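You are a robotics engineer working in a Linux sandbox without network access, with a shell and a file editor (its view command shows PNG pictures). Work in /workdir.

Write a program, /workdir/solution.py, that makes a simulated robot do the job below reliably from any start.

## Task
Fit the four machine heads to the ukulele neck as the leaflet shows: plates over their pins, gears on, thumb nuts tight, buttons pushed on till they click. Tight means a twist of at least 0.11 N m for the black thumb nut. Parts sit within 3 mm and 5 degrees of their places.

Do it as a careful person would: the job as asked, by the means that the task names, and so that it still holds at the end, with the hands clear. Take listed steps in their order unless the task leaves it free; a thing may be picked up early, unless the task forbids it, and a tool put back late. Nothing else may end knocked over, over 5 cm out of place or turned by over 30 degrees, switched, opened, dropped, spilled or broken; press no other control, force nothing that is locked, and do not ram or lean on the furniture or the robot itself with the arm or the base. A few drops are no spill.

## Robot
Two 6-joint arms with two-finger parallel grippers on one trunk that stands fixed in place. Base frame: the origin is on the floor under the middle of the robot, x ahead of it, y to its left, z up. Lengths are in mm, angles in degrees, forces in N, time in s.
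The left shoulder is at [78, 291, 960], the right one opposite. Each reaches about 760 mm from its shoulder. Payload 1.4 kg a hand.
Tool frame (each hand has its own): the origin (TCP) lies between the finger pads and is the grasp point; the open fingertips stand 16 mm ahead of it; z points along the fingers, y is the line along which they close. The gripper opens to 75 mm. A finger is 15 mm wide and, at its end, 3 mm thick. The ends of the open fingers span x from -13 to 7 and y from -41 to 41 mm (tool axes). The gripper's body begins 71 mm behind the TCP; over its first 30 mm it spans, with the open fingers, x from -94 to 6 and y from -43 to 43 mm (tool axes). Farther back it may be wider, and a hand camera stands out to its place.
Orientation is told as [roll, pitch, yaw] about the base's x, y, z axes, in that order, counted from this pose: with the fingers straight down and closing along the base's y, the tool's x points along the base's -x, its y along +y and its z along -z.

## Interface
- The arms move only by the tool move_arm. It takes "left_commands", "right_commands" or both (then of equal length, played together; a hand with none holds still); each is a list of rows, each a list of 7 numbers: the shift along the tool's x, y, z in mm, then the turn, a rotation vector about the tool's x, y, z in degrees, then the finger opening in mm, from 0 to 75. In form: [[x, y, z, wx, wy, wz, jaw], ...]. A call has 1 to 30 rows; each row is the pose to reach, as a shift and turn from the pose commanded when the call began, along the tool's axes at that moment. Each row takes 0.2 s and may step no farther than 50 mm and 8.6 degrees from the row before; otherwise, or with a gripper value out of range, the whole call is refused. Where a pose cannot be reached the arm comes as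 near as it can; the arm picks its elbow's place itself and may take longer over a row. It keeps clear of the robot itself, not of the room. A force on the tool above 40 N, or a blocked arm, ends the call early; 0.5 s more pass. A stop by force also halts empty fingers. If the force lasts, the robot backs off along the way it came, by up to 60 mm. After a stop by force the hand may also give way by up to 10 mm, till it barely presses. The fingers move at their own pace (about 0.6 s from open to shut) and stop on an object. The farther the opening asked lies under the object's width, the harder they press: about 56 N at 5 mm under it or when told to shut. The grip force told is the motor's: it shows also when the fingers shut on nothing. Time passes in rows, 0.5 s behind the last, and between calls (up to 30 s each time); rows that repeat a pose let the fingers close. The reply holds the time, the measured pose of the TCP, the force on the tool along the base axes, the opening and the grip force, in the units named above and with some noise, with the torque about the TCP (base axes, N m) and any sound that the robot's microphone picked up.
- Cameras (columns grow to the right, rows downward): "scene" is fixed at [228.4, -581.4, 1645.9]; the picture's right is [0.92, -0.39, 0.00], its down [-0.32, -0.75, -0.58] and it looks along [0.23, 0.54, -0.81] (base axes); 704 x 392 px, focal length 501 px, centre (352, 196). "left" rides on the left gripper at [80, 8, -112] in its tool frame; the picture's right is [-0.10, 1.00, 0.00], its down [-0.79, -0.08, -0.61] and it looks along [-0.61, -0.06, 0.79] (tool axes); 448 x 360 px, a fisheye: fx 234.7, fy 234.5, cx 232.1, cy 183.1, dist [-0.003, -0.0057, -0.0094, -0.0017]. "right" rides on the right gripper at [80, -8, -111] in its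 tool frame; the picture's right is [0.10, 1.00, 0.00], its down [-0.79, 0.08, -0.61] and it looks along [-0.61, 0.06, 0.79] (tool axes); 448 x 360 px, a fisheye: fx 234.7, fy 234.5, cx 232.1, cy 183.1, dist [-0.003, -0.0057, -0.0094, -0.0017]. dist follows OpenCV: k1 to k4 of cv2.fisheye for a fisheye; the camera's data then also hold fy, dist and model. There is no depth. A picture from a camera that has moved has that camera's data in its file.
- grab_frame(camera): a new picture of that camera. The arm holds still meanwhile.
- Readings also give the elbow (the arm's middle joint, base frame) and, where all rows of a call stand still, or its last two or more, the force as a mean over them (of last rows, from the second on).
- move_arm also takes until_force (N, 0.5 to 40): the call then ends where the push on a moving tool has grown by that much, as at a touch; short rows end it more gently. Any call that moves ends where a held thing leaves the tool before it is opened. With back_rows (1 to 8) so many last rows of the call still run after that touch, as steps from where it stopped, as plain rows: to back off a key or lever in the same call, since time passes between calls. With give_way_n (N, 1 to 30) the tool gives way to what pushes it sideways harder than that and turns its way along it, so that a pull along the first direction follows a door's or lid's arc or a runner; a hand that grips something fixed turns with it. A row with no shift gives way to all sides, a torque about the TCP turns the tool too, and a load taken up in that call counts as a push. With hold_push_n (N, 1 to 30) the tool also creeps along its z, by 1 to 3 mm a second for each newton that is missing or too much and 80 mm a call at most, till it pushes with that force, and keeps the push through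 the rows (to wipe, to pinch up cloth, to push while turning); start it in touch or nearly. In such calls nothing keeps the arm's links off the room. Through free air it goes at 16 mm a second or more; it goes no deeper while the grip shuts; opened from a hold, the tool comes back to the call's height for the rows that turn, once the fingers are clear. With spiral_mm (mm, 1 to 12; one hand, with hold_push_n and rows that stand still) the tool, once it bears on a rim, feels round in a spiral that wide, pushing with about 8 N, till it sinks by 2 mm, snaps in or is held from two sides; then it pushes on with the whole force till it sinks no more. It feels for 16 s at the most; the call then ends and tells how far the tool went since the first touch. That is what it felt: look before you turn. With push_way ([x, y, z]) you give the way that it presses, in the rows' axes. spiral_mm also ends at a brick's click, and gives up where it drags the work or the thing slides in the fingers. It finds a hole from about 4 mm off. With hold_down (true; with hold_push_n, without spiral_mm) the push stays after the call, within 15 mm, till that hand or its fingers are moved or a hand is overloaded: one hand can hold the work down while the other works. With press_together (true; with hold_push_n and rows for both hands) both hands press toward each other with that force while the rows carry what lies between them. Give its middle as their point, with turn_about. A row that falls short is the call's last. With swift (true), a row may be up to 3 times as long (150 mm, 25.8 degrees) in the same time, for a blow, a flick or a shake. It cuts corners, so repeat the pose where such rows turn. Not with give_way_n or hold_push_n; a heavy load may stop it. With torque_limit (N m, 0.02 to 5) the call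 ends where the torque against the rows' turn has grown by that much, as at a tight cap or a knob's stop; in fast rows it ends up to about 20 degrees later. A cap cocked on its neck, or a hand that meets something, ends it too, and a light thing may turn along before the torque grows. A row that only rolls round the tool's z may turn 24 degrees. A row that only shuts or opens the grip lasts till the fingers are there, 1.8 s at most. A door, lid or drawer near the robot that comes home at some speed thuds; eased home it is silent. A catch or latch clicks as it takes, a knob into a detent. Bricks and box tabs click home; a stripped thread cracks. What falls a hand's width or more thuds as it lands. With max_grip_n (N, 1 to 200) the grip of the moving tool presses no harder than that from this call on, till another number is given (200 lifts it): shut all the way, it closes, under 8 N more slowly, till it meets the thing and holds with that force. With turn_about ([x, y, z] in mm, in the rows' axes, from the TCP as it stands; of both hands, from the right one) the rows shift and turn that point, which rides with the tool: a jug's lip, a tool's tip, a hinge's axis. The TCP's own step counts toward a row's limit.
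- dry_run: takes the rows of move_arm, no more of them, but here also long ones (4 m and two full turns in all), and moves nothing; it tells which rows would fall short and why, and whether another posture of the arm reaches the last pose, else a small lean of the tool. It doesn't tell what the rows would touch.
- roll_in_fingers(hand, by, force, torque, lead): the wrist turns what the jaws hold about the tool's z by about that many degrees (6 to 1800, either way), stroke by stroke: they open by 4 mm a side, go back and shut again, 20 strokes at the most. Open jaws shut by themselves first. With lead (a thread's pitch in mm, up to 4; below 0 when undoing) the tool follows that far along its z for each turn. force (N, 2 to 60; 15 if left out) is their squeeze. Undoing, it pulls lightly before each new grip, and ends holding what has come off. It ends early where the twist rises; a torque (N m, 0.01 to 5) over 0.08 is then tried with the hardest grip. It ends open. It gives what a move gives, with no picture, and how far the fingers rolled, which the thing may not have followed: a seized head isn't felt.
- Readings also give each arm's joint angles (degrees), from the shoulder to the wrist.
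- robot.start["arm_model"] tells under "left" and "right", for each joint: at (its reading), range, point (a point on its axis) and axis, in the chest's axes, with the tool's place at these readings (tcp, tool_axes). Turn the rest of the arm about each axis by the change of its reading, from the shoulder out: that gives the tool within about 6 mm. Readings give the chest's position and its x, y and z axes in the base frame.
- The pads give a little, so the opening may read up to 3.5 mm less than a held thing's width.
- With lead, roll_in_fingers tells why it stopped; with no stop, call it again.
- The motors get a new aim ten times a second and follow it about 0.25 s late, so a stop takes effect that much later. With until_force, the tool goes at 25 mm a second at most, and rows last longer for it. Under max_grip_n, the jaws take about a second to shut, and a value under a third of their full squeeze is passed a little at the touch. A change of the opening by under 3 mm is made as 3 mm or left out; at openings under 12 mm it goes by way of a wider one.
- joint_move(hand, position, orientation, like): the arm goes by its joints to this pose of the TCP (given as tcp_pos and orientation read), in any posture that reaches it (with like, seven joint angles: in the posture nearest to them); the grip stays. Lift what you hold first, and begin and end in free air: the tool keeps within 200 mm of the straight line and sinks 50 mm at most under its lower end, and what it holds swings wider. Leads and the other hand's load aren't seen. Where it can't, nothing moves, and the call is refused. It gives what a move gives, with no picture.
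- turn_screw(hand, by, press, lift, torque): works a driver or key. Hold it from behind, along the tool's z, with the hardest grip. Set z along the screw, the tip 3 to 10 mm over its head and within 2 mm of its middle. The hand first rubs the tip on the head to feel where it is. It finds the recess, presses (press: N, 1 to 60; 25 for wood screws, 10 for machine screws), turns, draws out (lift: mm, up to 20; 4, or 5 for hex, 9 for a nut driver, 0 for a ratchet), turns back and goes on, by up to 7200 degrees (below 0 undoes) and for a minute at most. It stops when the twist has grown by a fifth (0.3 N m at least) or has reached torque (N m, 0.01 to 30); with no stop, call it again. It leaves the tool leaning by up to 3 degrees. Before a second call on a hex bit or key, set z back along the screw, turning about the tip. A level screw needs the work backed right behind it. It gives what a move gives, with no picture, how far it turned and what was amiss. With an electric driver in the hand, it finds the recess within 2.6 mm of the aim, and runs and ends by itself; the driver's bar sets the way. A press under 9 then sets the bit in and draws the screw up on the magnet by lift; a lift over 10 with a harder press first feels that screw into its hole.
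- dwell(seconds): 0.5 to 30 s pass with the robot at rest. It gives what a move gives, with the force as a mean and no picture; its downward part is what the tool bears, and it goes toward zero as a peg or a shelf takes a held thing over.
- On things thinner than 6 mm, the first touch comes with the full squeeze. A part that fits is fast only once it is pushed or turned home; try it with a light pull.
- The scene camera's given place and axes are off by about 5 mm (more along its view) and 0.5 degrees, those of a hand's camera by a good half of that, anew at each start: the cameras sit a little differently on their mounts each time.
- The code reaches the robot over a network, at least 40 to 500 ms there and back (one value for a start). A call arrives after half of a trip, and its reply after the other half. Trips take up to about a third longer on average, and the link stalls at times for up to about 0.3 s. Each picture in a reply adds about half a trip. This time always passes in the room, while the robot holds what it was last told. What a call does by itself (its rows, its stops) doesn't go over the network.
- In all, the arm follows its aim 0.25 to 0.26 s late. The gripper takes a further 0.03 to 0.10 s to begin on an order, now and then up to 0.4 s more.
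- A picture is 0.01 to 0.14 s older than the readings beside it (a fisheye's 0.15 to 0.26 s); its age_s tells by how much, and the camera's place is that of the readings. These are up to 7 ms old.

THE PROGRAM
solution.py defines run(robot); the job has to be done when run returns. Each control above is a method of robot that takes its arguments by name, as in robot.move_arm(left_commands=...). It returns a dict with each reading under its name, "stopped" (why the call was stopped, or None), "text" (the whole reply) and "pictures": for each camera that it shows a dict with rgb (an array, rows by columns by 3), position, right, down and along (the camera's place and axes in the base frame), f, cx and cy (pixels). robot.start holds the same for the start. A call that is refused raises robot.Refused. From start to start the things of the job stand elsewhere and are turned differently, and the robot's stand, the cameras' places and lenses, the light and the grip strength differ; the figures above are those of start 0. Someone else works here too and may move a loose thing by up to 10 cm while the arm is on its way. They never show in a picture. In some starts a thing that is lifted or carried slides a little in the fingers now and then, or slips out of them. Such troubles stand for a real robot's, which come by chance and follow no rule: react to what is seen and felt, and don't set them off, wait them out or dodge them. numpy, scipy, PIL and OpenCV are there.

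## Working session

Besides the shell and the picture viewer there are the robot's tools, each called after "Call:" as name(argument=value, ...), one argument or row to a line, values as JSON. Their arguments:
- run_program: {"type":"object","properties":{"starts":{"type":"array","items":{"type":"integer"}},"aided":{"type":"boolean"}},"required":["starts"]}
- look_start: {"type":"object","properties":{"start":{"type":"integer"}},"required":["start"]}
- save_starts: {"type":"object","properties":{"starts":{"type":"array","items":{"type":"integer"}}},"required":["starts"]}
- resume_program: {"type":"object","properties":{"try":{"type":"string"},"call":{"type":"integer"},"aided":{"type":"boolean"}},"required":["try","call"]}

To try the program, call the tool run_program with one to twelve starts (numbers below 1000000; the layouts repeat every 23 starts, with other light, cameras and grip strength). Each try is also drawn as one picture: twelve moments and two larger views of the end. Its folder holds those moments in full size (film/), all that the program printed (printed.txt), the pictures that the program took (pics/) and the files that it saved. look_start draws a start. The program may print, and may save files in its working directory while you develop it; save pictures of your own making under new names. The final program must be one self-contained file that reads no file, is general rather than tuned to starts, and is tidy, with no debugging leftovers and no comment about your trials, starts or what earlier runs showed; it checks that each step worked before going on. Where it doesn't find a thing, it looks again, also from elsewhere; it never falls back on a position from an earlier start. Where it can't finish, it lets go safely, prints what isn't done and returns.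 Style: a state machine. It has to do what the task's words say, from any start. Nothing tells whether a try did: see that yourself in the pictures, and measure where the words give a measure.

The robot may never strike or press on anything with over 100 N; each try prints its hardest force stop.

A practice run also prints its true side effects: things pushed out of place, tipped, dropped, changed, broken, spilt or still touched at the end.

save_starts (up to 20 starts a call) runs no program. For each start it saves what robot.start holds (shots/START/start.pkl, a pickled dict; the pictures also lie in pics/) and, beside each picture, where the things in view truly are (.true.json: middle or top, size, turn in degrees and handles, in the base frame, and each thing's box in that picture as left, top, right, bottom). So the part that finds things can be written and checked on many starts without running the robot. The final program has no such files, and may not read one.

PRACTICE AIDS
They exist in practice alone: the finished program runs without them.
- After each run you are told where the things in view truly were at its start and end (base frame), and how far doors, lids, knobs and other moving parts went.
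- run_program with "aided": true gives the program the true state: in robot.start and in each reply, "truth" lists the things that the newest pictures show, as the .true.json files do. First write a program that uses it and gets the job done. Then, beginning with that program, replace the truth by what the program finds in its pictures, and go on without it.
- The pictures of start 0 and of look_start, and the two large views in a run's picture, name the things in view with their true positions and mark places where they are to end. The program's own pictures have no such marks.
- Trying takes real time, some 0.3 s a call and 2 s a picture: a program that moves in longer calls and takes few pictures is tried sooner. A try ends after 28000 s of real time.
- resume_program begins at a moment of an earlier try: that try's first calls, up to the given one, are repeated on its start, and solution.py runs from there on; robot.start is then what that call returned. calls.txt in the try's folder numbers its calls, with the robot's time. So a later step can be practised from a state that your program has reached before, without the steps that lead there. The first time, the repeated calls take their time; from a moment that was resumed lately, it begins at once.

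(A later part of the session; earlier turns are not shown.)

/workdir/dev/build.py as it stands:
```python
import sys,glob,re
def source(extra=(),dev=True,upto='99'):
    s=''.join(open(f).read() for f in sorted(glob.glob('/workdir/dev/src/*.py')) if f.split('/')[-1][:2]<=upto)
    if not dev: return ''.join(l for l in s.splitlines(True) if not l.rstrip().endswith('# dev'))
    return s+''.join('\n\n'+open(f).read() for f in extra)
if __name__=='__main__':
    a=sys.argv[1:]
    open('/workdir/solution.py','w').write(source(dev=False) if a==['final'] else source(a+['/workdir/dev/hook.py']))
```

```bash
cd /workdir && python3 dev/build.py final && python3 -m py_compile solution.py && wc -l solution.py && grep -n "note(\|trace(\|# dev\|pickle\|open(\|truth" solution.py | head; python3 -m pyflakes solution.py 2>&1 | head; sed -n 1,330p solution.py
```

```text
3035 solution.py
465:    def note(self, reply, aim):
813:            self.model.note(self.reply, self.aim)
python3.13: No module named pyflakes
"""Fit four machine heads to a ukulele neck: plates, gears, thumb nuts, buttons.

The hand cameras measure the outlines of the neck and the parts. One Kalman filter turns these
measurements into the places of the things and the errors of both arms. A state machine then takes
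one part after the other through finding, picking, bringing, fitting and checking.

Lengths are in mm, angles in degrees, forces in N. Poses are 4 x 4 matrices.
"""
import functools
import itertools
from dataclasses import dataclass, replace

import cv2
import numpy as np
from scipy.spatial import ConvexHull
from scipy.spatial.transform import Rotation

SIDES = ("left", "right")


# ------------------------------------------------------------------------------------ geometry

def frame(shift=(0, 0, 0), turn=(0, 0, 0)):
    """Poses from shifts and rotation vectors."""
    shift, turn = np.broadcast_arrays(np.asarray(shift, float), np.asarray(turn, float))
    pose = np.zeros(shift.shape[:-1] + (4, 4))
    matrices = Rotation.from_rotvec(np.radians(turn).reshape(-1, 3)).as_matrix()
    pose[..., :3, :3] = matrices.reshape(shift.shape + (3,))
    pose[..., :3, 3] = shift
    pose[..., 3, 3] = 1
    return pose


def spin(axis, angle):
    """Turns about the x, y or z axis (0, 1, 2)."""
    angle = np.radians(angle)
    pose = np.zeros(np.shape(angle) + (4, 4)) + np.eye(4)
    i, j = (axis + 1) % 3, (axis + 2) % 3
    pose[..., i, i] = pose[..., j, j] = np.cos(angle)
    pose[..., j, i], pose[..., i, j] = np.sin(angle), -np.sin(angle)
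    return pose


def twisted(twist):
    return frame(twist[..., :3], twist[..., 3:])


def twist_of(pose):
    turn = Rotation.from_matrix(pose[..., :3, :3].reshape(-1, 3, 3)).as_rotvec(degrees=True)
    return np.concatenate([pose[..., :3, 3], turn.reshape(pose.shape[:-2] + (3,))], -1)


def inverse(pose):
    return np.linalg.inv(pose)


def carry(pose, points):
    """Points of a frame, told in the frame around it."""
    points = np.asarray(points, float)
    if points.ndim == 1:
        return pose[..., :3, :3] @ points + pose[..., :3, 3]
    return points @ np.swapaxes(pose[..., :3, :3], -1, -2) + pose[..., None, :3, 3]


def flat(x, y, z=0.0, yaw=0.0):
    return frame((x, y, z), (0, 0, yaw))


def yaw_of(pose):
    return np.degrees(np.arctan2(pose[..., 1, 0] - pose[..., 0, 1], pose[..., 0, 0] + pose[..., 1, 1]))


def lean_of(pose):
    return np.degrees(np.arccos(np.clip(pose[..., 2, 2], -1, 1)))


def bearing(way):
    return np.degrees(np.arctan2(way[..., 1], way[..., 0]))


def raised(pose, height):
    return frame((0, 0, height)) @ pose


def leaned(pose, point, ahead, behind, angle):
    """The pose turned about a point of it, so that what lies one way from there lags in going ahead."""
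    pivot = frame(carry(pose, point))
    return pivot @ frame(turn=np.multiply.outer(angle, unit(np.cross(ahead, behind)))) @ inverse(pivot) @ pose


def wrap(angle):
    return (angle + 180) % 360 - 180


def unit(vectors):
    return vectors / (np.linalg.norm(vectors, axis=-1, keepdims=True) + 1e-12)


def ramp(value, low, high):
    return np.clip((value - low) / (high - low), 0, 1)


def grid(*axes):
    return np.stack(np.meshgrid(*axes, indexing="ij"), -1).reshape(-1, len(axes)).astype(float)


def span(reach, step):
    count = int(np.ceil(reach / step))
    return np.arange(-count, count + 1) * step


# -------------------------------------------------------------------------------------- shapes

class Solid:
    """A convex lump. Its material says what its outline looks like; None only hides things."""

    def __init__(self, corners, material):
        hull = ConvexHull(corners)
        self.corners, self.material, self.planes = corners, material, hull.equations
        self.middle = corners.mean(0)
        face, k = np.nonzero(hull.neighbors > np.arange(len(hull.simplices))[:, None])
        self.faces = face, hull.neighbors[face, k]
        self.starts = corners[hull.simplices[face, (k + 1) % 3]]
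        self.runs = corners[hull.simplices[face, (k + 2) % 3]] - self.starts

    def outline(self, eye, step):
        """Points on the outline as the eye sees it, and their outward normals."""
        facing = self.planes @ np.append(eye, 1) > 0
        rim = facing[self.faces[0]] != facing[self.faces[1]]
        starts, runs = self.starts[rim], self.runs[rim]
        lengths = np.linalg.norm(runs, axis=1)
        ends = np.cumsum(lengths)
        along = np.arange(step / 2, lengths.sum(), step)
        edge = np.searchsorted(ends, along)
        points = starts[edge] + runs[edge] * (1 - (ends[edge] - along) / lengths[edge])[:, None]
        normals = unit(np.cross(runs[edge], points - eye))
        return points, normals * np.sign(((points - self.middle) * normals).sum(1))[:, None]

    def depth(self, points):
        """How deep points lie inside; below zero outside."""
        return -(points @ self.planes[:, :3].T + self.planes[:, 3]).max(-1)

    def entry(self, eye, points, margin=0.0):
        """Where the rays to the points enter, as a share of the way; infinite if they miss."""
        rates = (points - eye) @ self.planes[:, :3].T
        shares = (margin - self.planes @ np.append(eye, 1)) / np.where(rates == 0, 1e-9, rates)
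        first = np.where(rates < 0, shares, -9).max(1)
        last = np.where(rates >= 0, shares, 9).min(1)
        return np.where((first < last) & (last > 0), first, np.inf)


class Shape:
    """Solids, with round holes (x, y, radius) through the first, and bulk that has no clear edges."""

    def __init__(self, solids, holes=(), bulk=()):
        self.solids, self.holes, self.body = solids, holes, [*solids, *bulk]
        self.corners = np.vstack([solid.corners for solid in self.body])
        self.middle = (self.corners.min(0) + self.corners.max(0)) / 2
        self.radius = np.linalg.norm(self.corners - self.middle, axis=1).max()

    def dots(self):
        """Points all over the shape, a few millimetres apart."""
        points = np.vstack([solid.starts + share * solid.runs for solid in self.body for share in np.linspace(0, 1, 7)])
        points = points[np.argsort(-np.linalg.norm(points - self.middle, axis=1))]
        return points[np.unique(np.round(points / 8), axis=0, return_index=True)[1]]

    def outline(self, eye, step):
        pieces = [(solid, *solid.outline(eye, step)) for solid in self.solids if solid.material]
        for x, y, radius in self.holes:
            ring, levels = circle(1, int(7 * radius / step) + 4), self.solids[0].corners[:, 2]
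            rim = np.where(ring @ (eye[:2] - (x, y)) < 0, levels.min(), levels.max())
            pieces.append((self.solids[0], np.c_[(x, y) + radius * ring, rim], np.c_[-ring, np.zeros(len(ring))]))
        kept = []
        for solid, points, normals in pieces:
            clear = np.ones(len(points), bool)
            for other in self.solids:
                if other is not solid:
                    limit = np.inf if other.material in (solid.material, None) else 1
                    clear &= other.entry(eye, points + 0.6 * normals, 0.45) >= limit
            kept.append((points[clear], normals[clear], np.full(clear.sum(), solid.material, "U8")))
        return [np.concatenate(column) for column in zip(*kept)]

    def hides(self, eye, points, margin):
        rays = unit(points - eye)
        near = np.linalg.norm(np.cross(rays, self.middle - eye), axis=1) < self.radius + margin
        hidden = np.zeros(len(points), bool)
        if near.any():
            for solid in self.body:
                hidden[near] |= solid.entry(eye, points[near], margin) < 1
        return hidden


def circle(radius, count=24):
    angles = np.arange(count) * 2 * np.pi / count
    return radius * np.c_[np.cos(angles), np.sin(angles)]


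def prism(outline, low, high):
    return np.vstack([np.c_[outline, np.full(len(outline), z)] for z in (low, high)])


def box(xs, ys, zs):
    return grid(xs, ys, zs)


def lathe(profile, x=0.0, y=0.0):
    return np.vstack([np.c_[circle(radius) + (x, y), np.full(24, z)] for radius, z in profile])


def rod(radius, x0, x1, y, z):
    return lathe([(radius, x0), (radius, x1)], y, z)[:, [2, 0, 1]]


def mirrored(half):
    return np.array(half + [(x, -y) for x, y in half], float)


# The neck's frame lies on the headstock between the posts, with y toward the head's end. A part's
# frame lies on its underside. The seats are the plates' frames on the neck, in the leaflet's order.
NECK_HEIGHT = 49.8
SEATS = [flat(-23, 34), flat(-23, -34), flat(23, 34, 0, 180), flat(23, -34, 0, 180)]
DOWN = np.array([0.0, 0.0, -1.0])
TIP = np.array([1.2, 0, 16.3])
TOES = np.array([[6.7, 0, 17.6], [-4, 0, 17.6]])
SHUT_TOES = np.array([(x, y, 17.6) for x in (6.7, -4) for y in (-2.5, 2.5)])
POST_HEIGHT = 17.8
SHOULDER = 10.1
PIN_Y = 15.7
PLATE_THICKNESS = 2.0
SHAFT_END, SHAFT_Y, SHAFT_Z = SHAFT_TIP = np.array([-39.5, -16.8, 6.4])
HEADSTOCK = mirrored([(90, 0), (80.5, 42.5), (76, 46.5), (-61.5, 43.6), (-93.5, 22.6), (-110, 21)])[:, ::-1]
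HEADSTOCK_SIDES = ConvexHull(np.vstack([HEADSTOCK[HEADSTOCK[:, 1] > -100], mirrored([(-68, 44.5), (-106, 30)])[:, ::-1]])).equations
BUTTON = mirrored([(13.5, 6.1), (1.8, 13.4), (-1, 13.5), (-8, 12.4), (-11.2, 10.3), (-13, 7), (-13.5, 3)])

NECK = Shape(
    [Solid(prism(HEADSTOCK[HEADSTOCK[:, 1] > -100], -15.7, -1.2), "wood"),
     Solid(box((-23, 23), (-380, -92), (-23, 1)), None)]
    + [Solid(lathe([(3, 10.1), (3, 16.3), (2.2, POST_HEIGHT)], *seat[:2, 3]), "post") for seat in SEATS])
SHEET = carry(spin(1, 30), box((0, 3), (-210, 210), (0, 297)))
LEAFLET = Shape([Solid(SHEET, "paper")], bulk=[Solid(np.vstack([SHEET, box([190], (-210, 210), (0, 3))]), None)])
CRADLE = (-30, -400), (30, 95.5)  # its corners, seen from above
PLATFORM = Shape([Solid(box((-65, 165), (-412, 412), (850, 897)), None)])
SHAPES = {
    "plate": Shape(
        [Solid(box((-15.7, 15.7), (-22.7, 20.8), (0, PLATE_THICKNESS)), "steel"),
         Solid(box((-15.7, -12.7), (-21.6, -12), (0, 12.3)), "steel"),
         Solid(box((12.7, 15.7), (-21.6, -12), (0, 12.3)), "steel"),
         Solid(rod(4, -12.7, 12.7, SHAFT_Y, SHAFT_Z), "steel"),
         Solid(rod(2.3, SHAFT_END, -15.7, SHAFT_Y, SHAFT_Z), "steel")],
        [(0, 0, 4.8), (0, PIN_Y, 2)]),
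    "gear": Shape([Solid(lathe([(12.2, 0), (12.2, 8)]), "brass")]),
    "nut": Shape([Solid(lathe([(9.1, 0), (9.1, 10)]), "black")]),
    "button": Shape([Solid(prism(BUTTON, 8.7, 8.9), "ivory")], bulk=[Solid(prism(BUTTON, 0, 8.9), None)]),
}
# Flanks mirror what is round them. Close up, a gear is told by its top unless it is seen edgewise,
# a lifted button by its silhouette, and a nut on its post by its upper half.
LYING_SHAPES = {"gear": Shape([Solid(lathe([(12, 7.9), (12, 8)]), "face")], [(0, 0, 4.2)])}
LIFTED_SHAPES = {**LYING_SHAPES, "button": Shape([Solid(prism(BUTTON, 0, 8.9), "gloss")])}
SEATED_SHAPES = {**LIFTED_SHAPES, "nut": Shape([Solid(lathe([(9.1, 4), (9.1, 10)]), "black"), Solid(lathe([(9, 0), (9, 4)]), None)])}
TIPPED_SHAPES = {"gear": Shape([Solid(rod(12.2, -4, 4, 0, 12.2), "brass")]), "nut": Shape([Solid(rod(9.1, -5, 5, 0, 9.1), "black")])}
TALL_CAP = Shape([Solid(lathe([(9.1, 0), (9.1, 17)]), "black")])


@functools.cache
def finger_shape(gap):
    """Both fingers in the tool's frame, from sections of (z, back x, thickness)."""
    pieces = [([(16.3, -4, 3), (7, -13.5, 4.5), (-10, -25.4, 7.35)], "finger"),
              ([(-10, -25.4, 7.35), (-35, -62, 17)], None), ([(-35, -62, 17), (-55, -94, 24), (-75, -94, 30)], None)]
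    solids = []
    for way, (sections, material) in itertools.product((-1, 1), pieces):
        corners = [(x, way * (gap / 2 + y), z) for z, back, thickness in sections
                   for x, y in ((6.7, 0), (6.7, thickness), (back, 0), (back, thickness / 2))]
        solids.append(Solid(np.array(corners), material))
    return Shape(solids)


# ---------------------------------------------------------------------------------- kinematics

JOINTS = [0, 1, 3, 4, 5, 6]


class Linkage:
    """One arm's kinematics as its motors see it, for any number of postures at once."""

    def __init__(self, start, side):
        model = start["arm_model"][side]
        at, axes = np.array(model["at"])[JOINTS], np.array(model["axis"])[JOINTS]
        base, shoulder, elbow, wrist, bend, _ = np.array(model["point"])[JOINTS]
        centre = bend + axes[4] * ((wrist - bend) @ axes[4])
        self.limits = np.array(model["range"], float)[JOINTS]
        self.limits[0] = np.sort(self.limits[0] * np.sign(axes[0, 2]))
        self.foot = np.array([*base[:2], shoulder[2] + start["chest position"][2]])
        self.offset = np.linalg.norm((shoulder - base)[:2])
        self.upper, self.fore = np.linalg.norm(elbow - shoulder), np.linalg.norm(wrist - elbow)
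        self.crook = np.degrees(np.arccos((wrist - elbow)[2] / self.fore)) - at[1] - at[2]
        self.limits[2, 0] = 8 - self.crook
        self.drop = np.linalg.norm(centre - wrist)
        self.tool = np.array(model["tool_axes"]) @ (model["tcp"] - centre)

    def links(self, q):
        """The frames at the elbow, the wrist and the TCP."""
        q = np.moveaxis(np.asarray(q, float), -1, 0)
        elbow = frame(self.foot) @ spin(2, q[0]) @ flat(self.offset, 0) @ spin(1, q[1]) @ flat(0, 0, self.upper)
        wrist = elbow @ spin(1, q[2] + self.crook) @ flat(0, 0, self.fore) @ spin(1, q[3] - self.crook)
        return elbow, wrist, wrist @ flat(0, 0, self.drop) @ spin(0, q[4] - 90) @ spin(2, q[5]) @ frame(self.tool)

    def pose(self, q):
        return self.links(q)[-1]

    def joints(self, pose):
        """The posture for a pose; out of reach, the elbow's angle falls below its straight value."""
        centre = carry(pose, -self.tool) - self.foot
        swing = bearing(centre)
        local = spin(2, -swing) @ pose
        pitch = np.arctan2(local[..., 0, 2], local[..., 2, 2]) % (2 * np.pi)
        bend = -np.degrees(np.arcsin(np.clip(local[..., 1, 2], -1, 1)))
        roll = np.degrees(np.arctan2(local[..., 1, 0], local[..., 1, 1]))
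        out = np.hypot(centre[..., 0], centre[..., 1]) - self.offset - self.drop * np.sin(pitch)
        up = centre[..., 2] - self.drop * np.cos(pitch)
        cosine = (out ** 2 + up ** 2 - self.upper ** 2 - self.fore ** 2) / (2 * self.upper * self.fore)
        knee = np.arccos(np.clip(cosine, -1, 1))
        lift = np.arctan2(out, up) - np.arctan2(self.fore * np.sin(knee), self.upper + self.fore * np.cos(knee))
        lift, knee = np.degrees(lift), np.degrees(knee) - self.crook - 100 * np.maximum(cosine - 1, 0)
        return np.stack([swing, lift, knee, np.degrees(pitch) - lift - knee, bend + 90, roll], -1)

    def spare(self, q):
        """How many degrees lie between a posture and the nearest end of a joint's use."""
        return np.minimum(q - self.limits[:, 0], self.limits[:, 1] - q).min(-1)
```

```bash
cd /workdir && cat dev/hook.py dev/x_guard.py; grep -n "# dev$" dev/src/*.py | wc -l; python3 - <<'E'
import ast,collections,re
s=open('solution.py').read()
t=ast.parse(s)
names=[]
for n in ast.walk(t):
    if isinstance(n,(ast.FunctionDef,ast.ClassDef)): names.append(n.name)
for n in t.body:
    if isinstance(n,ast.Assign):
        for x in n.targets:
            names+= [y.id for y in ast.walk(x) if isinstance(y,ast.Name)]
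c=collections.Counter(re.findall(r'\w+',s))
print([n for n in names if c[n]<2])
E
```

```text
import pickle as _pickle, traceback as _tb, time as _time
_LOG=[];_NOTES=open('notes.txt','w')
def note(*a):
    print(f'[{len(_LOG)} t={_LOG[-1][2].get("t",0) if _LOG and _LOG[-1][2] else 0:.0f}]',*[np.round(x,2) if isinstance(x,(np.ndarray,float)) else x for x in a],file=_NOTES,flush=True)
def trace(tag,*a):
    if tag=='sight':
        name,tr,g,off,cov,sur,good=a
        if g.count>=8: note('  see',name,'ok' if good else 'NO',f'sup {g.support:.2f} n {g.count} sur {sur:.1f}',off)
    else: note(tag,*a)
class _Rec:
    def __init__(s,r): s._r=r;s.start=r.start;s.Refused=r.Refused
    def __getattr__(s,name):
        def call(**k):
            try: out=getattr(s._r,name)(**k)
            except s._r.Refused as e:
                _LOG.append((name,k,{'refused':str(e)}));raise
            rec={a:b for a,b in out.items() if a!='pictures'}
            if out.get('pictures'): rec['pictures']={c:{a:b for a,b in p.items() if a!='rgb'} for c,p in out['pictures'].items()}
            if 't' not in rec and _LOG: rec['t']=_LOG[-1][2].get('t',0)
            _LOG.append((name,k,rec));return out
        return call
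_run=run
def run(robot):
    np.set_printoptions(suppress=True,precision=2,linewidth=200)
    t0=_time.process_time()
    try: _run(_Rec(robot))
    finally:
        _pickle.dump((robot.start,_LOG),open('log.pkl','wb'))
        print(f'cpu {_time.process_time()-t0:.0f}')
_after=Job.after_trouble;_choose=Job.choose
def _guard(self):
    t=_LOG[-1][2].get('t',0)
    return getattr(self,'n',0)>8 or t>4200
def after_trouble(self,state):
    self.n=getattr(self,'n',0)+1
    return self.report if _guard(self) else _after(self,state)
def choose(self):
    return self.finish if _guard(self) else _choose(self)
Job.after_trouble=after_trouble;Job.choose=choose
41
[]
```

```bash
cd /workdir && cat dev/src/90_machine.py
```

```text
# --------------------------------------------------------------------------- the state machine

@dataclass
class Step:
    """One part to fit on one seat. Its part is the one that sits there so far."""
    kind: str
    seat: int
    part: Thing = None
    done: bool = False
    setbacks: float = 0


class Job:
    """Each state is a method that does one thing, checks it and returns the next state."""

    PATIENCE = 12

    def __init__(self, robot):
        self.shop = Shop(robot)
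        self.steps = {(kind, seat): Step(kind, seat) for kind in KINDS for seat in range(len(SEATS))}
        self.step, self.arm = self.steps["plate", 0], self.shop.arms[0]
        self.part = self.stray = self.plan = self.goal = self.turner = self.leaflet_place = None
        self.aside, self.mishaps, self.pushes_left = False, 0, 3

    def run(self):
        state = self.survey
        while state is not None:
            note("STATE", state.__name__)  # dev
            try:
                state = state()
            except Trouble as trouble:
                print(f"{state.__name__}: {trouble}")
                note("TROUBLE", trouble)  # dev
                state = self.after_trouble(state)

    def after_trouble(self, state):
        if state == self.finish:
            return self.report
        if state not in (self.survey, self.recover, self.put_back):
            self.setback(1)
            return self.recover
        self.mishaps += 1
        if self.mishaps >= 4:
            return self.finish
        return self.survey if state == self.survey else self.recover

    def setback(self, weight):
        if not self.aside:
            self.step.setbacks += weight
        if self.part is not None:
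            self.part.balks += weight

    @property
    def home(self):
        """Where the present step's part belongs, in the neck's frame."""
        plate = self.steps["plate", self.step.seat].part
        if self.step.kind == "button" and plate is not None:
            return button_home(self.shop, plate)
        return SEATS[self.step.seat] @ frame(KINDS[self.step.kind].home)

    def is_due(self, step):
        below = list(KINDS)[:list(KINDS).index(step.kind)]
        return not step.done and step.setbacks < self.PATIENCE and all(self.steps[kind, step.seat].done for kind in below)

    def lacking(self, kind):
        return sum(step.kind == kind and step.part is None for step in self.steps.values())

    def likeliest(self, kind, trust=LIKELY):
        """The loose parts of a kind that are still needed."""
        return sorted(self.shop.loose([kind], trust), key=lambda part: 0.05 * part.balks - part.trust)[:self.lacking(kind)]

    def is_in_the_way(self, part):
        """A part that has fallen on the headstock is, and one that the shafts will shut in."""
        shop = self.shop
        if not shop.on_bench(part):
            return True
        return not shop.fitted and part.balks < 6 and shop.beside_neck(part.middle) < 70 and taking_costs(shop, part, True).min() > 14

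    def drop_false_finds(self, needed):
        """What seems to lie on the headstock, but is one too many or can never be grasped, is a glint of the fittings."""
        shop = self.shop
        for part in shop.loose(KINDS, 0):
            if not shop.on_bench(part) and (part not in needed or part.balks >= 6):
                shop.parts.remove(part)

    # ---- getting ready

    def survey(self):
        shop = self.shop

        def unsure():
            return [kind for kind in KINDS if len(shop.loose([kind], 0.7)) < self.lacking(kind)]

        survey(shop)
        take_stock(shop, shop.survey, KINDS, shop.neck.pose[:3, 3], 480)
        if unsure():
            look_all_over(shop, unsure(), lambda found: not unsure())
        note("SURVEYED", *[(part.kind, round(float(part.trust), 2), *part.middle[:2].round().tolist()) for part in shop.parts])  # dev
        shop.heights, self.leaflet_place = Heights(shop), shop.leaflet.middle
        return self.choose

    def make_room(self):
        """The leaflet may stand too close behind the neck for a hand to get at the far shafts. It may go back by 42 mm."""
        shop = self.shop
        homes = shop.neck.pose @ np.array(SEATS[2:]) @ frame(KINDS["button"].home)
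        most = 42 - np.linalg.norm(shop.leaflet.middle - self.leaflet_place)
        distance = sum(wanted_room(shop, button, homes, most) for button in self.likeliest("button")[:1])
        self.pushes_left = self.pushes_left - 1 if distance else 0
        if distance:
            self.arm, hand = plan_push(shop, distance)
            push_leaflet(shop, self.arm, hand, distance)
        return self.choose

    def choose(self):
        """Take up the next step, once what is in the way has been moved aside."""
        shop, self.mishaps, self.stray = self.shop, 0, None
        if self.pushes_left:
            return self.make_room
        step = self.step = next((step for step in self.steps.values() if self.is_due(step)), None)
        if step is None:
            return self.finish
        needed = [part for kind in KINDS for part in self.likeliest(kind)]
        self.drop_false_finds(needed)
        cramped = [part for part in needed if part in shop.parts and self.is_in_the_way(part)]
        self.aside = len(cramped) > 1 or any(part.kind != step.kind or not shop.on_bench(part) for part in cramped)
        if self.aside:
            self.part = min(cramped, key=lambda part: min(taking_costs(shop, part).min(), 50) + 20 * (part.kind == step.kind))
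            self.step = self.steps[self.part.kind, np.argmin([np.linalg.norm(offset(shop, self.part, seat)[:2]) for seat in SEATS])]
            return self.approach
        self.part = step.part
        if step.part is not None:
            return self.check

        def bother(part):
            direct = plan_move(shop, part, shop.neck.pose @ self.home, stops=False).cost
            return min(direct, 40) + min(taking_costs(shop, part).min(), 30) + 10 * (part.balks - part.trust)

        trust = np.interp(step.setbacks, (2.5, 3, 6), (LIKELY, 0.42, 0.3))
        self.part = min(cramped or self.likeliest(step.kind, trust), key=bother, default=None)
        return self.search if self.part is None else self.approach

    # ---- finding

    def search(self):
        """No part of the kind is known any more: look over the whole bench again."""
        self.setback(1)
        if not look_all_over(self.shop, [self.step.kind], bool):
            self.setback(2)
            print(f"search: no {KINDS[self.step.kind].name} is to be seen")
        return self.choose

    def approach(self):
        """Hover over the part and make sure of its kind and its pose."""
        shop, part = self.shop, self.part
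        if self.step.setbacks >= self.PATIENCE and not self.aside:
            return self.choose
        shop.heights.leave_out([part] if part.trust > LIKELY else [])
        plan = self.plan = plan_fetch(shop, part, shop.neck.pose @ self.home, self.aside)
        if isinstance(plan, Slide):
            note("SLIDE", part.middle, plan.cost, plan.shift, plan.aside)  # dev
            if plan.cost < 30 or part.balks:
                return self.slide_out
            self.setback(0.5)  # moving the other parts first may clear a better way
            return self.choose
        note("PLAN", part.kind, "aside" if self.aside else self.step.seat, part.middle, plan.grasp.arm.side, plan.grasp.turn, plan.grasp.tilt, plan.direct, plan.cost, plan.taking, "nip" if plan.goal is None else plan.goal[:3, 3], plan.grasp.cant, plan.grasp.beyond)  # dev
        if not np.isfinite(plan.taking) and traits(part).is_round and shop.on_bench(part):
            return self.fetch_rake
        if not np.isfinite(plan.cost):
            raise Trouble(f"no hand can take the {KINDS[part.kind].name} to its place")
        return self.reach_for(plan.grasp)

    def reach_for(self, grasp):
        return self.hover(grasp.arm, grasp.pose(self.part), grasp.pose(self.part, HOVER), grasp.opening) or self.pick

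    def hover(self, arm, hand, above, opening):
        """Go over the part and look. Returns the state to go on with if it doesn't lie as planned.

        Into a tight place the hand sinks slowly, after a look from above. Its pose counts as a miss until it has worked."""
        shop, part, self.arm = self.shop, self.part, arm
        before, shape, goal = part.seen_from(shop.neck), part.shape, inverse(shop.neck.pose) @ above

        def has_shifted():
            change = twist_of(inverse(before) @ part.seen_from(shop.neck))
            return np.linalg.norm(change[:3]) > (5 if rise else 15) or abs(change[5]) > 12 or part.shape is not shape

        shop.park(shop.other(arm))
        shop.misses.append(hand)
        rise = shop.roomy_rise(arm, above, opening)
        note("rise", rise) if rise else 0  # dev
        shop.travel(arm, raised(above, rise), opening)
        seen = confirm(shop, shop.look(arm), part)
        if rise and not has_shifted():
            arm.glide(shop.neck.pose @ goal, step=5)
            seen |= confirm(shop, shop.look(arm), part)
        if not seen:
            return self.find_again
        if has_shifted():
            shop.misses.pop()
            self.setback(0.25)
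            return self.choose if self.aside else self.approach
        return None

    def find_again(self):
        """The part does not show where it was: look round that place. If it is there after all, it is shy."""
        shop, part, place = self.shop, self.part, self.part.middle
        self.setback(0.5)
        shop.parts.remove(part)
        self.part = None
        for other in newly_found(shop, part.kind, place):
            other.balks = part.balks
            other.is_shy = np.linalg.norm(other.middle - place) < 8 and other.trust > 0.6
        return self.choose

    # ---- moving parts

    def slide_out(self):
        """No hand gets round the part where it lies: slide it out with a fingertip."""
        self.setback(0.5)
        instead = self.hover(self.plan.arm, self.plan.hand, raised(self.plan.hand, 22), 0)
        if instead is None:
            slide(self.shop, self.part, self.plan)
            self.shop.misses.pop()
        return instead or self.choose

    def fetch_rake(self):
        """Not even a fingertip gets at the part: take a loose plate, whose shaft reaches farther."""
        self.plan, plate = plan_rake(self.shop, self.part)
        self.setback(0.4)
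        self.stray, self.part, self.aside = self.part, plate, True
        note("RAKE", plate.middle, self.plan.grasp.arm.side, self.plan.grasp.turn, self.plan.grasp.tilt, self.plan.direct, self.plan.cost)  # dev
        return self.reach_for(self.plan.grasp)

    def sweep_out(self):
        sweep(self.shop, self.arm, self.stray)
        set_down(self.shop, self.arm, resting_place(self.shop, self.arm))
        self.part = self.stray
        return self.find_again

    def pick(self):
        shop, part, plan, is_round = self.shop, self.part, self.plan, traits(self.part).is_round
        self.goal = None if plan.goal is None or part.is_tipped else plan.goal @ spin(2, plan.grasp.turn * is_round)
        if plan.direct:
            self.goal = self.home @ spin(2, yaw_of(inverse(shop.neck.pose @ self.home) @ self.goal) * is_round)
        pick(shop, part, plan.grasp)
        shop.misses.pop()
        if self.is_fast(6):
            return self.release
        lift_off(shop, plan.grasp)
        check_hold(shop, self.arm)
        if not plan.direct:
            return self.restage
        return self.bring if self.stray is None else self.sweep_out

    def is_fast(self, within):
        """Draw the held part off its post or shaft, if it is that near to it. True if it doesn't come."""
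        off = offset(self.shop, self.part, self.home)
        return np.linalg.norm(off[:2]) < within and abs(off[2]) < 25 and not draw_off(self.shop, self.arm, self.home)

    def restage(self):
        """Lay the part down where it can be taken in a better way."""
        set_down(self.shop, self.arm, resting_place(self.shop, self.arm) if self.goal is None else self.goal)
        self.setback(0.4)
        return self.choose if self.aside else self.approach

    def bring(self):
        shop, arm = self.shop, self.arm
        entry = self.goal @ frame(KINDS[self.part.kind].entry)
        shop.travel(arm, hand_for(arm, shop.neck.pose @ raised(entry, 12)))
        line_up(shop, arm, entry)
        return self.push_on if self.part.kind == "button" else self.put_on

    # ---- fitting

    def put_on(self):
        thread(self.shop, self.arm, self.goal)
        if self.part.kind != "nut":
            sink(self.shop, self.arm, self.goal)
        return self.release

    def push_on(self):
        pusher = ButtonPusher(self.shop, self.arm, self.steps["plate", self.step.seat].part)
        pusher.enter()
        pusher.push()
        return self.release

    def release(self):
        self.step.part = self.part
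        self.shop.fitted.add((self.step.kind, self.step.seat))
        let_go(self.shop, self.arm, self.shop.neck, KINDS[self.part.kind].opening - 3)
        return self.check

    def check(self):
        """See whether the part sits in its place. A button has told so by its click."""
        return self.accept if self.part.kind == "button" or inspect(self.shop, self.arm, self.part, self.home) else self.look_closer

    def look_closer(self):
        """The part does not show in its place: find it anew from all round. It may sit well after all."""
        shop, lost = self.shop, self.part
        self.setback(1)
        shop.parts.remove(lost)
        self.part = self.step.part = None
        for part in newly_found(shop, lost.kind, carry(shop.neck.pose @ self.home, (0, 0, 0))):
            part.balks = lost.balks
            if sits_well(shop, part, self.home):
                self.part = self.step.part = part
                return self.accept
        print(f"check: the {KINDS[lost.kind].name} is not in its place")
        return self.choose

    def accept(self):
        shop, part = self.shop, self.part
        height = np.clip(offset(shop, part, self.home)[2], 0, KINDS[part.kind].rest)
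        part.put(shop.neck, raised(self.home, height), slack_of(part, ON_SEAT))
        if part.kind == "nut":
            self.turner = NutTurner(shop, part, self.steps["plate", self.step.seat].part, SEATS[self.step.seat])
            return self.run_down
        if part.kind == "gear":
            shop.landmarks.append(part)
        self.step.done = True
        return self.choose

    def run_down(self):
        self.arm = self.turner.arm
        self.turner.arrive()
        return self.tighten if self.turner.run_down() else self.straighten

    def straighten(self):
        """The plate has turned on its pin: set it square while the nut is still loose."""
        arm, hand = plan_straightening(self.shop, SEATS[self.step.seat])
        if arm is not None:
            self.arm = arm
            straighten(self.shop, arm, hand)
        return self.run_down

    def tighten(self):
        if not any(self.turner.tighten() for _ in range(3)):
            raise Trouble("the thumb nut does not get tight")
        self.turner.sight()
        self.step.done = True
        return self.choose

    # ---- troubles and the end

    def recover(self):
        """Free the hand, and lay down or find again what it held."""
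        shop, arm = self.shop, self.arm
        if holds(arm):
            return self.put_back
        lost = arm.held is not None
        if lost or shop.clearance(arm, arm.model.q, arm.gap) < 8:
            let_go(shop, arm, shop.bench, max(arm.gap, KINDS[self.step.kind].opening) if arm.gap > 1.5 else 6)
        if lost:
            lay(shop, self.part, self.part.pose, 1)
        return self.find_again if self.part is not None and self.part.parent is shop.bench and (lost or self.part.balks > 1) else self.choose

    def put_back(self):
        """Take the held part off the neck, if it comes off, and lay it on the bench."""
        shop, arm = self.shop, self.arm
        if self.is_fast(25):
            return self.release
        arm.lift(15)
        set_down(shop, arm, resting_place(shop, arm))
        return self.choose

    def finish(self):
        for arm in self.shop.arms:
            if holds(arm):
                set_down(self.shop, arm, resting_place(self.shop, arm))
            self.shop.park(arm)
        return self.report

    def report(self):
        undone = [f"{KINDS[step.kind].name} {step.seat + 1}" for step in self.steps.values() if not step.done]
        print("Not done: " + ", ".join(undone) if undone else "All four machine heads are fitted.")


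def run(robot):
    Job(robot).run()
```

```bash
cd /workdir && cp -r dev/src bak/src_040 && python3 dev/build.py dev/x_guard.py && python3 -m py_compile solution.py
```

```text
(no output)
```

Call:
run_program(
  starts=[205,206,208,209],
  aided=false,
)

```text
start 205: the program ran to its end; ended at 2949 s after 1034 calls; force stops 0; side effects: none; picture: runs/040_start205/film.png
truly, at the start (base frame, mm): machine head middle [412.0, -129.0, 746.0], turned -84.0 degrees; brass gear middle [595.0, -116.0, 744.0], turned 84.0 degrees; machine head middle [436.0, -210.0, 746.0], turned -99.0 degrees; brass gear middle [551.0, 82.0, 744.0], turned 9.0 degrees; machine head middle [458.0, -282.0, 746.0], turned -101.0 degrees; brass gear middle [434.0, -1.0, 744.0], turned -155.0 degrees; machine head middle [421.0, -351.0, 746.0], turned -101.0 degrees; brass gear middle [326.0, -198.0, 744.0], turned 170.0 degrees; black thumb nut middle [495.0, -117.0, 745.0], turned 31.0 degrees; tuning button middle [456.0, 161.0, 744.0], turned -48.0 degrees; black thumb nut middle [498.0, -184.0, 745.0], turned 40.0 degrees; tuning button middle [446.0, -65.0, 744.0], turned -128.0 degrees; black thumb nut middle [651.0, 137.0, 745.0], turned -46.0 degrees; tuning button middle [387.0, -16.0, 744.0], turned -80.0 degrees; black thumb nut middle [433.0, 55.0, 745.0], turned -2.0 degrees; tuning button middle [335.0, -105.0, 744.0], turned -77.0 degrees
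truly, at the end (base frame, mm): machine head middle [580.0, -73.0, 796.0], turned 89.0 degrees; brass gear middle [568.0, -74.0, 797.0], turned 175.0 degrees; machine head middle [510.0, -76.0, 796.0], turned -90.0 degrees; brass gear middle [568.0, -7.0, 797.0], turned 25.0 degrees; machine head middle [579.0, -4.0, 796.0], turned 92.0 degrees; brass gear middle [522.0, -74.0, 797.0], turned -141.0 degrees; machine head middle [510.0, -8.0, 796.0], turned -90.0 degrees; brass gear middle [522.0, -6.0, 797.0], turned 173.0 degrees; black thumb nut middle [522.0, -74.0, 806.0], turned -2.0 degrees; tuning button middle [611.0, 13.0, 797.0], turned 92.0 degrees; black thumb nut middle [568.0, -74.0, 806.0], turned 101.0 degrees; tuning button middle [612.0, -58.0, 797.0], turned 89.0 degrees; black thumb nut middle [568.0, -6.0, 806.0], turned -82.0 degrees; tuning button middle [478.0, -23.0, 797.0], turned -90.0 degrees; black thumb nut middle [522.0, -6.0, 806.0], turned -1.0 degrees; tuning button middle [479.0, -91.0, 797.0], turned -90.0 degrees
All four machine heads are fitted.
cpu 291

start 206: the program ran to its end; ended at 2528 s after 874 calls; force stops 0; side effects: none; picture: runs/040_start206/film.png
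truly, at the start (base frame, mm): machine head middle [458.0, -124.0, 746.0], turned -91.0 degrees; brass gear middle [585.0, 116.0, 744.0], turned 160.0 degrees; machine head middle [399.0, -213.0, 746.0], turned -97.0 degrees; brass gear middle [590.0, 179.0, 744.0], turned -148.0 degrees; machine head middle [475.0, -219.0, 746.0], turned -92.0 degrees; brass gear middle [444.0, -59.0, 744.0], turned -72.0 degrees; machine head middle [466.0, -312.0, 746.0], turned -109.0 degrees; brass gear middle [329.0, 72.0, 744.0], turned -88.0 degrees; black thumb nut middle [490.0, 104.0, 745.0], turned 68.0 degrees; tuning button middle [479.0, 156.0, 744.0], turned -99.0 degrees; black thumb nut middle [363.0, -136.0, 745.0], turned -82.0 degrees; tuning button middle [433.0, 88.0, 744.0], turned -95.0 degrees; black thumb nut middle [315.0, 178.0, 745.0], turned -154.0 degrees; tuning button middle [455.0, 5.0, 744.0], turned -116.0 degrees; black thumb nut middle [475.0, 56.0, 745.0], turned -22.0 degrees; tuning button middle [388.0, 11.0, 744.0], turned -78.0 degrees
truly, at the end (base frame, mm): machine head middle [579.0, -73.0, 796.0], turned 90.0 degrees; brass gear middle [568.0, -74.0, 797.0], turned 49.0 degrees; machine head middle [510.0, -7.0, 796.0], turned -92.0 degrees; brass gear middle [568.0, -7.0, 797.0], turned 102.0 degrees; machine head middle [510.0, -75.0, 796.0], turned -90.0 degrees; brass gear middle [522.0, -74.0, 797.0], turned -121.0 degrees; machine head middle [580.0, -5.0, 796.0], turned 87.0 degrees; brass gear middle [522.0, -6.0, 797.0], turned -34.0 degrees; black thumb nut middle [568.0, -6.0, 806.0], turned 30.0 degrees; tuning button middle [479.0, 156.0, 744.0], turned -99.0 degrees; black thumb nut middle [522.0, -74.0, 806.0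], turned -75.0 degrees; tuning button middle [478.0, -90.0, 797.0], turned -90.0 degrees; black thumb nut middle [522.0, -6.0, 806.0], turned 147.0 degrees; tuning button middle [455.0, 5.0, 744.0], turned -116.0 degrees; black thumb nut middle [568.0, -74.0, 806.0], turned -82.0 degrees; tuning button middle [477.0, -22.0, 797.0], turned -92.0 degrees
bring: the right arm ended early: stopped in row 3 (right hand): the held thing left the tool; the commanded pose is now the measured one
bring: the right arm ended early: stopped in row 4 (right hand): the held thing left the tool; the commanded pose is now the measured one
put_on: the left arm ended early: stopped in row 10 (left hand): the arm was blocked; the commanded pose is now the measured one
approach: no hand can take the tuning button to its place
approach: no hand can take the tuning button to its place
approach: no hand can take the tuning button to its place
approach: no hand can take the tuning button to its place
approach: no hand can take the tuning button to its place
approach: no hand can take the tuning button to its place
Not done: tuning button 3, tuning button 4
cpu 244

start 208: the program ran to its end; ended at 2869 s after 1032 calls; force stops 0; side effects: none; picture: runs/040_start208/film.png
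truly, at the start (base frame, mm): machine head middle [412.0, -130.0, 746.0], turned -90.0 degrees; brass gear middle [562.0, 227.0, 744.0], turned -78.0 degrees; machine head middle [420.0, -196.0, 746.0], turned -102.0 degrees; brass gear middle [571.0, 93.0, 744.0], turned -58.0 degrees; machine head middle [441.0, -275.0, 746.0], turned -81.0 degrees; brass gear middle [427.0, 6.0, 744.0], turned 170.0 degrees; machine head middle [357.0, -274.0, 746.0], turned -125.0 degrees; brass gear middle [368.0, 173.0, 744.0], turned 155.0 degrees; black thumb nut middle [475.0, 136.0, 745.0], turned 70.0 degrees; tuning button middle [488.0, 10.0, 744.0], turned -81.0 degrees; black thumb nut middle [473.0, 91.0, 745.0], turned -13.0 degrees; tuning button middle [360.0, 75.0, 744.0], turned -127.0 degrees; black thumb nut middle [424.0, -70.0, 745.0], turned 70.0 degrees; tuning button middle [473.0, -53.0, 744.0], turned -91.0 degrees; black thumb nut middle [338.0, -71.0, 745.0], turned 168.0 degrees; tuning button middle [353.0, -138.0, 744.0], turned -92.0 degrees
truly, at the end (base frame, mm): machine head middle [580.0, -73.0, 796.0], turned 90.0 degrees; brass gear middle [568.0, -74.0, 797.0], turned -139.0 degrees; machine head middle [511.0, -76.0, 796.0], turned -87.0 degrees; brass gear middle [568.0, -6.0, 797.0], turned -41.0 degrees; machine head middle [510.0, -8.0, 796.0], turned -89.0 degrees; brass gear middle [522.0, -74.0, 797.0], turned -112.0 degrees; machine head middle [580.0, -5.0, 796.0], turned 91.0 degrees; brass gear middle [522.0, -6.0, 797.0], turned 80.0 degrees; black thumb nut middle [522.0, -6.0, 806.0], turned 14.0 degrees; tuning button middle [611.0, 12.0, 797.0], turned 91.0 degrees; black thumb nut middle [568.0, -6.0, 806.0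], turned -95.0 degrees; tuning button middle [480.0, -94.0, 797.0], turned -87.0 degrees; black thumb nut middle [522.0, -74.0, 806.0], turned 30.0 degrees; tuning button middle [611.0, -57.0, 797.0], turned 90.0 degrees; black thumb nut middle [568.0, -74.0, 806.0], turned 166.0 degrees; tuning button middle [479.0, -24.0, 797.0], turned -89.0 degrees
bring: the right arm ended early: stopped in row 7 (right hand): the held thing left the tool; the commanded pose is now the measured one
All four machine heads are fitted.
cpu 182

start 209: the program ran to its end; ended at 3192 s after 1071 calls; force stops 0; side effects: none; picture: runs/040_start209/film.png
truly, at the start (base frame, mm): machine head middle [363.0, -171.0, 746.0], turned -79.0 degrees; brass gear middle [504.0, -12.0, 744.0], turned 156.0 degrees; machine head middle [279.0, -239.0, 746.0], turned -127.0 degrees; brass gear middle [406.0, 95.0, 744.0], turned -148.0 degrees; machine head middle [316.0, -324.0, 746.0], turned -71.0 degrees; brass gear middle [401.0, 18.0, 744.0], turned -67.0 degrees; machine head middle [310.0, -409.0, 746.0], turned -121.0 degrees; brass gear middle [243.0, 108.0, 744.0], turned -101.0 degrees; black thumb nut middle [519.0, -115.0, 745.0], turned -87.0 degrees; tuning button middle [337.0, 114.0, 744.0], turned -63.0 degrees; black thumb nut middle [358.0, -108.0, 745.0], turned -27.0 degrees; tuning button middle [352.0, -60.0, 744.0], turned -91.0 degrees; black thumb nut middle [325.0, 59.0, 745.0], turned -138.0 degrees; tuning button middle [309.0, -40.0, 744.0], turned -90.0 degrees; black thumb nut middle [597.0, 96.0, 745.0], turned -28.0 degrees; tuning button middle [253.0, -127.0, 744.0], turned -105.0 degrees
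truly, at the end (base frame, mm): machine head middle [410.0, -125.0, 796.0], turned -90.0 degrees; brass gear middle [468.0, -125.0, 797.0], turned 159.0 degrees; machine head middle [480.0, -55.0, 796.0], turned 89.0 degrees; brass gear middle [468.0, -56.0, 797.0], turned -48.0 degrees; machine head middle [480.0, -124.0, 796.0], turned 89.0 degrees; brass gear middle [422.0, -124.0, 797.0], turned -109.0 degrees; machine head middle [410.0, -57.0, 796.0], turned -91.0 degrees; brass gear middle [422.0, -56.0, 797.0], turned -105.0 degrees; black thumb nut middle [468.0, -124.0, 806.0], turned 34.0 degrees; tuning button middle [378.0, -73.0, 797.0], turned -91.0 degrees; black thumb nut middle [422.0, -124.0, 806.0], turned 176.0 degrees; tuning button middle [379.0, -141.0, 797.0], turned -90.0 degrees; black thumb nut middle [422.0, -56.0, 806.0], turned -173.0 degrees; tuning button middle [512.0, -108.0, 797.0], turned 89.0 degrees; black thumb nut middle [468.0, -56.0, 806.0], turned -54.0 degrees; tuning button middle [512.0, -40.0, 797.0], turned 89.0 degrees
pick: the fingers did not close on the brass gear
All four machine heads are fitted.
cpu 296
```

```bash
cd /workdir; grep -n "PLAN\|TROUBLE\|FOUND\|SLIDE\|ROOM\|PUSH\|SURVEYED\|room\|push" runs/040_start206/notes.txt | grep -v "STATE push_on" | cut -c1-230 | head -70
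```

```text
27:[54 t=151] SURVEYED ('button', 1.0, 493.0, 142.0) ('button', 1.0, 445.0, 75.0) ('button', 1.0, 465.0, -9.0) ('button', 1.0, 398.0, -2.0) ('nut', 0.97, 330.0, 170.0) ('nut', 0.96, 487.0, 42.0) ('nut', 0.95, 503.0, 90.0) ('gear',
29:[54 t=151] STATE make_room
32:[54 t=151] PLAN plate 0 [ 404.5  -226.93  743.61] right 0.0 20.0 True 7.46 3.5 [532.84 -21.86 787.26] 0 0
69:[79 t=239] PLAN plate 1 [ 467.23 -327.87  745.2 ] right 0.0 20.0 True 8.86 3.55 [531.16 -90.71 788.89] 0 0
81:[90 t=265] TROUBLE the right arm ended early: stopped in row 3 (right hand): the held thing left the tool; the commanded pose is now the measured one
90:[106 t=310] FOUND ('plate', 0.87, 467.0, -324.0) ('plate', 0.84, 479.0, -234.0)
93:[106 t=310] PLAN plate 1 [ 465.71 -140.6   745.97] right 0.0 20.0 True 9.41 4.09 [530.77 -90.37 789.65] 0 0
106:[116 t=337] TROUBLE the right arm ended early: stopped in row 4 (right hand): the held thing left the tool; the commanded pose is now the measured one
112:[124 t=359] FOUND ('plate', 0.66, 430.0, -160.0) ('plate', 0.65, 523.0, -56.0) ('plate', 0.62, 544.0, 7.0) ('plate', 0.84, 479.0, -235.0)
115:[124 t=359] PLAN plate 1 [ 479.28 -234.51  746.32] right 0.0 30.0 True 12.71 5.18 [530.73 -90.98 790.04] 0 0
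146:[143 t=409] PLAN plate 2 [ 466.77 -323.83  746.75] right 0.0 25.0 False 26.33 3.81 [380.13 -64.22 740.6 ] 0 0
160:[158 t=452] PLAN plate 2 [373.72 -76.1  747.03] left 180.0 35.0 True 15.84 5.27 [577.9  -24.04 790.77] 0 0
197:[185 t=523] PLAN plate 3 [ 429.57 -159.58  746.67] right 0.0 5.0 False 19.67 2.92 [ 440.   -225.75  740.52] 0 0
214:[202 t=574] PLAN plate 3 [ 443.48 -237.22  747.13] right 180.0 25.0 True 10.63 3.88 [576.98 -91.94 790.86] 0 0
251:[228 t=636] PLAN gear 0 [340.36  62.02 745.38] right 15.0 25.0 True 8.89 3.55 [532.97 -22.1  793.14] 0 0
287:[250 t=695] PLAN gear 1 [452.45 -73.4  745.47] right 120.0 15.0 True 6.6 2.77 [530.82 -90.01 793.32] 0 0
323:[269 t=743] PLAN gear 2 [597.12  99.04 745.73] left 0.0 40.0 True 14.09 4.8 [578.64 -23.55 793.64] 0 0
362:[291 t=806] TROUBLE the left arm ended early: stopped in row 10 (left hand): the arm was blocked; the commanded pose is now the measured one
371:[298 t=831] PLAN gear 2 [603.86 162.87 745.38] left 45.0 40.0 True 16.02 6.72 [578.87 -23.7  793.32] 0 0
416:[323 t=894] PLAN gear 3 [ 411.22 -123.5   745.58] right 180.0 30.0 True 10.42 4.02 [576.7  -91.4  793.59] 0 0
462:[353 t=967] PLAN nut 0 [329.74 169.55 746.49] right 60.0 20.0 True 6.8 3.13 [532.84 -21.67 801.47] 0 0
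703:[469 t=1317] PLAN nut 1 [ 369.67 -148.76  746.6 ] right 0.0 15.0 True 5.48 2.72 [530.71 -89.57 801.6 ] 0 0
898:[565 t=1615] PLAN nut 2 [502.58  89.59 746.54] right 45.0 30.0 True 8.39 4.09 [578.67 -23.13 801.56] 0 0
1149:[676 t=1930] PLAN nut 3 [486.66  42.01 746.22] right 45.0 25.0 True 8.6 5.05 [576.51 -91.05 801.33] 0 0
1409:[803 t=2278] PLAN button 0 [397.63  -1.66 745.75] right 0.0 10.0 True 4.84 2.3 [487.65 -34.82 793.32] 0 0
1446:[826 t=2339] PUSH 13 [ 0.49 -2.03 -0.11 -0.5  -0.02 -0.07] snap None
1452:[828 t=2344] PLAN button 1 [445.24  74.9  745.86] right 0.0 20.0 True 6.59 3.46 [ 486.31 -104.65  793.45] 0 0
1486:[851 t=2405] PUSH 13 [-0.53 -1.47  0.05 -0.33  0.1  -0.33] snap None
1493:[853 t=2410] PLAN button 2 [492.51 141.97 746.11] left 0.0 -30.0 True inf 2.3 [623.07  -9.31 793.75] 0 0
1494:[853 t=2410] TROUBLE no hand can take the tuning button to its place
1499:[853 t=2410] PLAN button 2 [464.63  -9.03 746.11] left 0.0 -30.0 True inf 5.28 [623.07  -9.31 793.75] 0 0
1500:[853 t=2410] TROUBLE no hand can take the tuning button to its place
1505:[853 t=2410] PLAN button 2 [492.51 141.97 746.11] left 0.0 -30.0 True inf 2.62 [623.07  -9.31 793.75] 0 0
1506:[853 t=2410] TROUBLE no hand can take the tuning button to its place
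1512:[860 t=2457] FOUND ('button', 1.0, 493.0, 142.0) ('button', 0.61, 624.0, 210.0) ('button', 0.56, 534.0, 273.0)
1516:[860 t=2457] PLAN button 2 [464.63  -9.03 746.09] left 0.0 -30.0 True inf 5.79 [623.1   -9.33 793.72] 0 0
1517:[860 t=2457] TROUBLE no hand can take the tuning button to its place
1523:[867 t=2494] FOUND ('button', 1.0, 464.0, -9.0)
1527:[867 t=2494] PLAN button 2 [492.85 141.77 746.05] left 0.0 -30.0 True inf 2.9 [623.1   -9.34 793.68] 0 0
1528:[867 t=2494] TROUBLE no hand can take the tuning button to its place
1534:[874 t=2528] FOUND ('button', 1.0, 463.0, -8.0) ('button', 1.0, 493.0, 143.0) ('button', 0.56, 524.0, 275.0)
1538:[874 t=2528] PLAN button 2 [463.34  -7.61 745.98] left 0.0 -30.0 True inf 6.01 [623.05  -9.3  793.61] 0 0
1539:[874 t=2528] TROUBLE no hand can take the tuning button to its place
```

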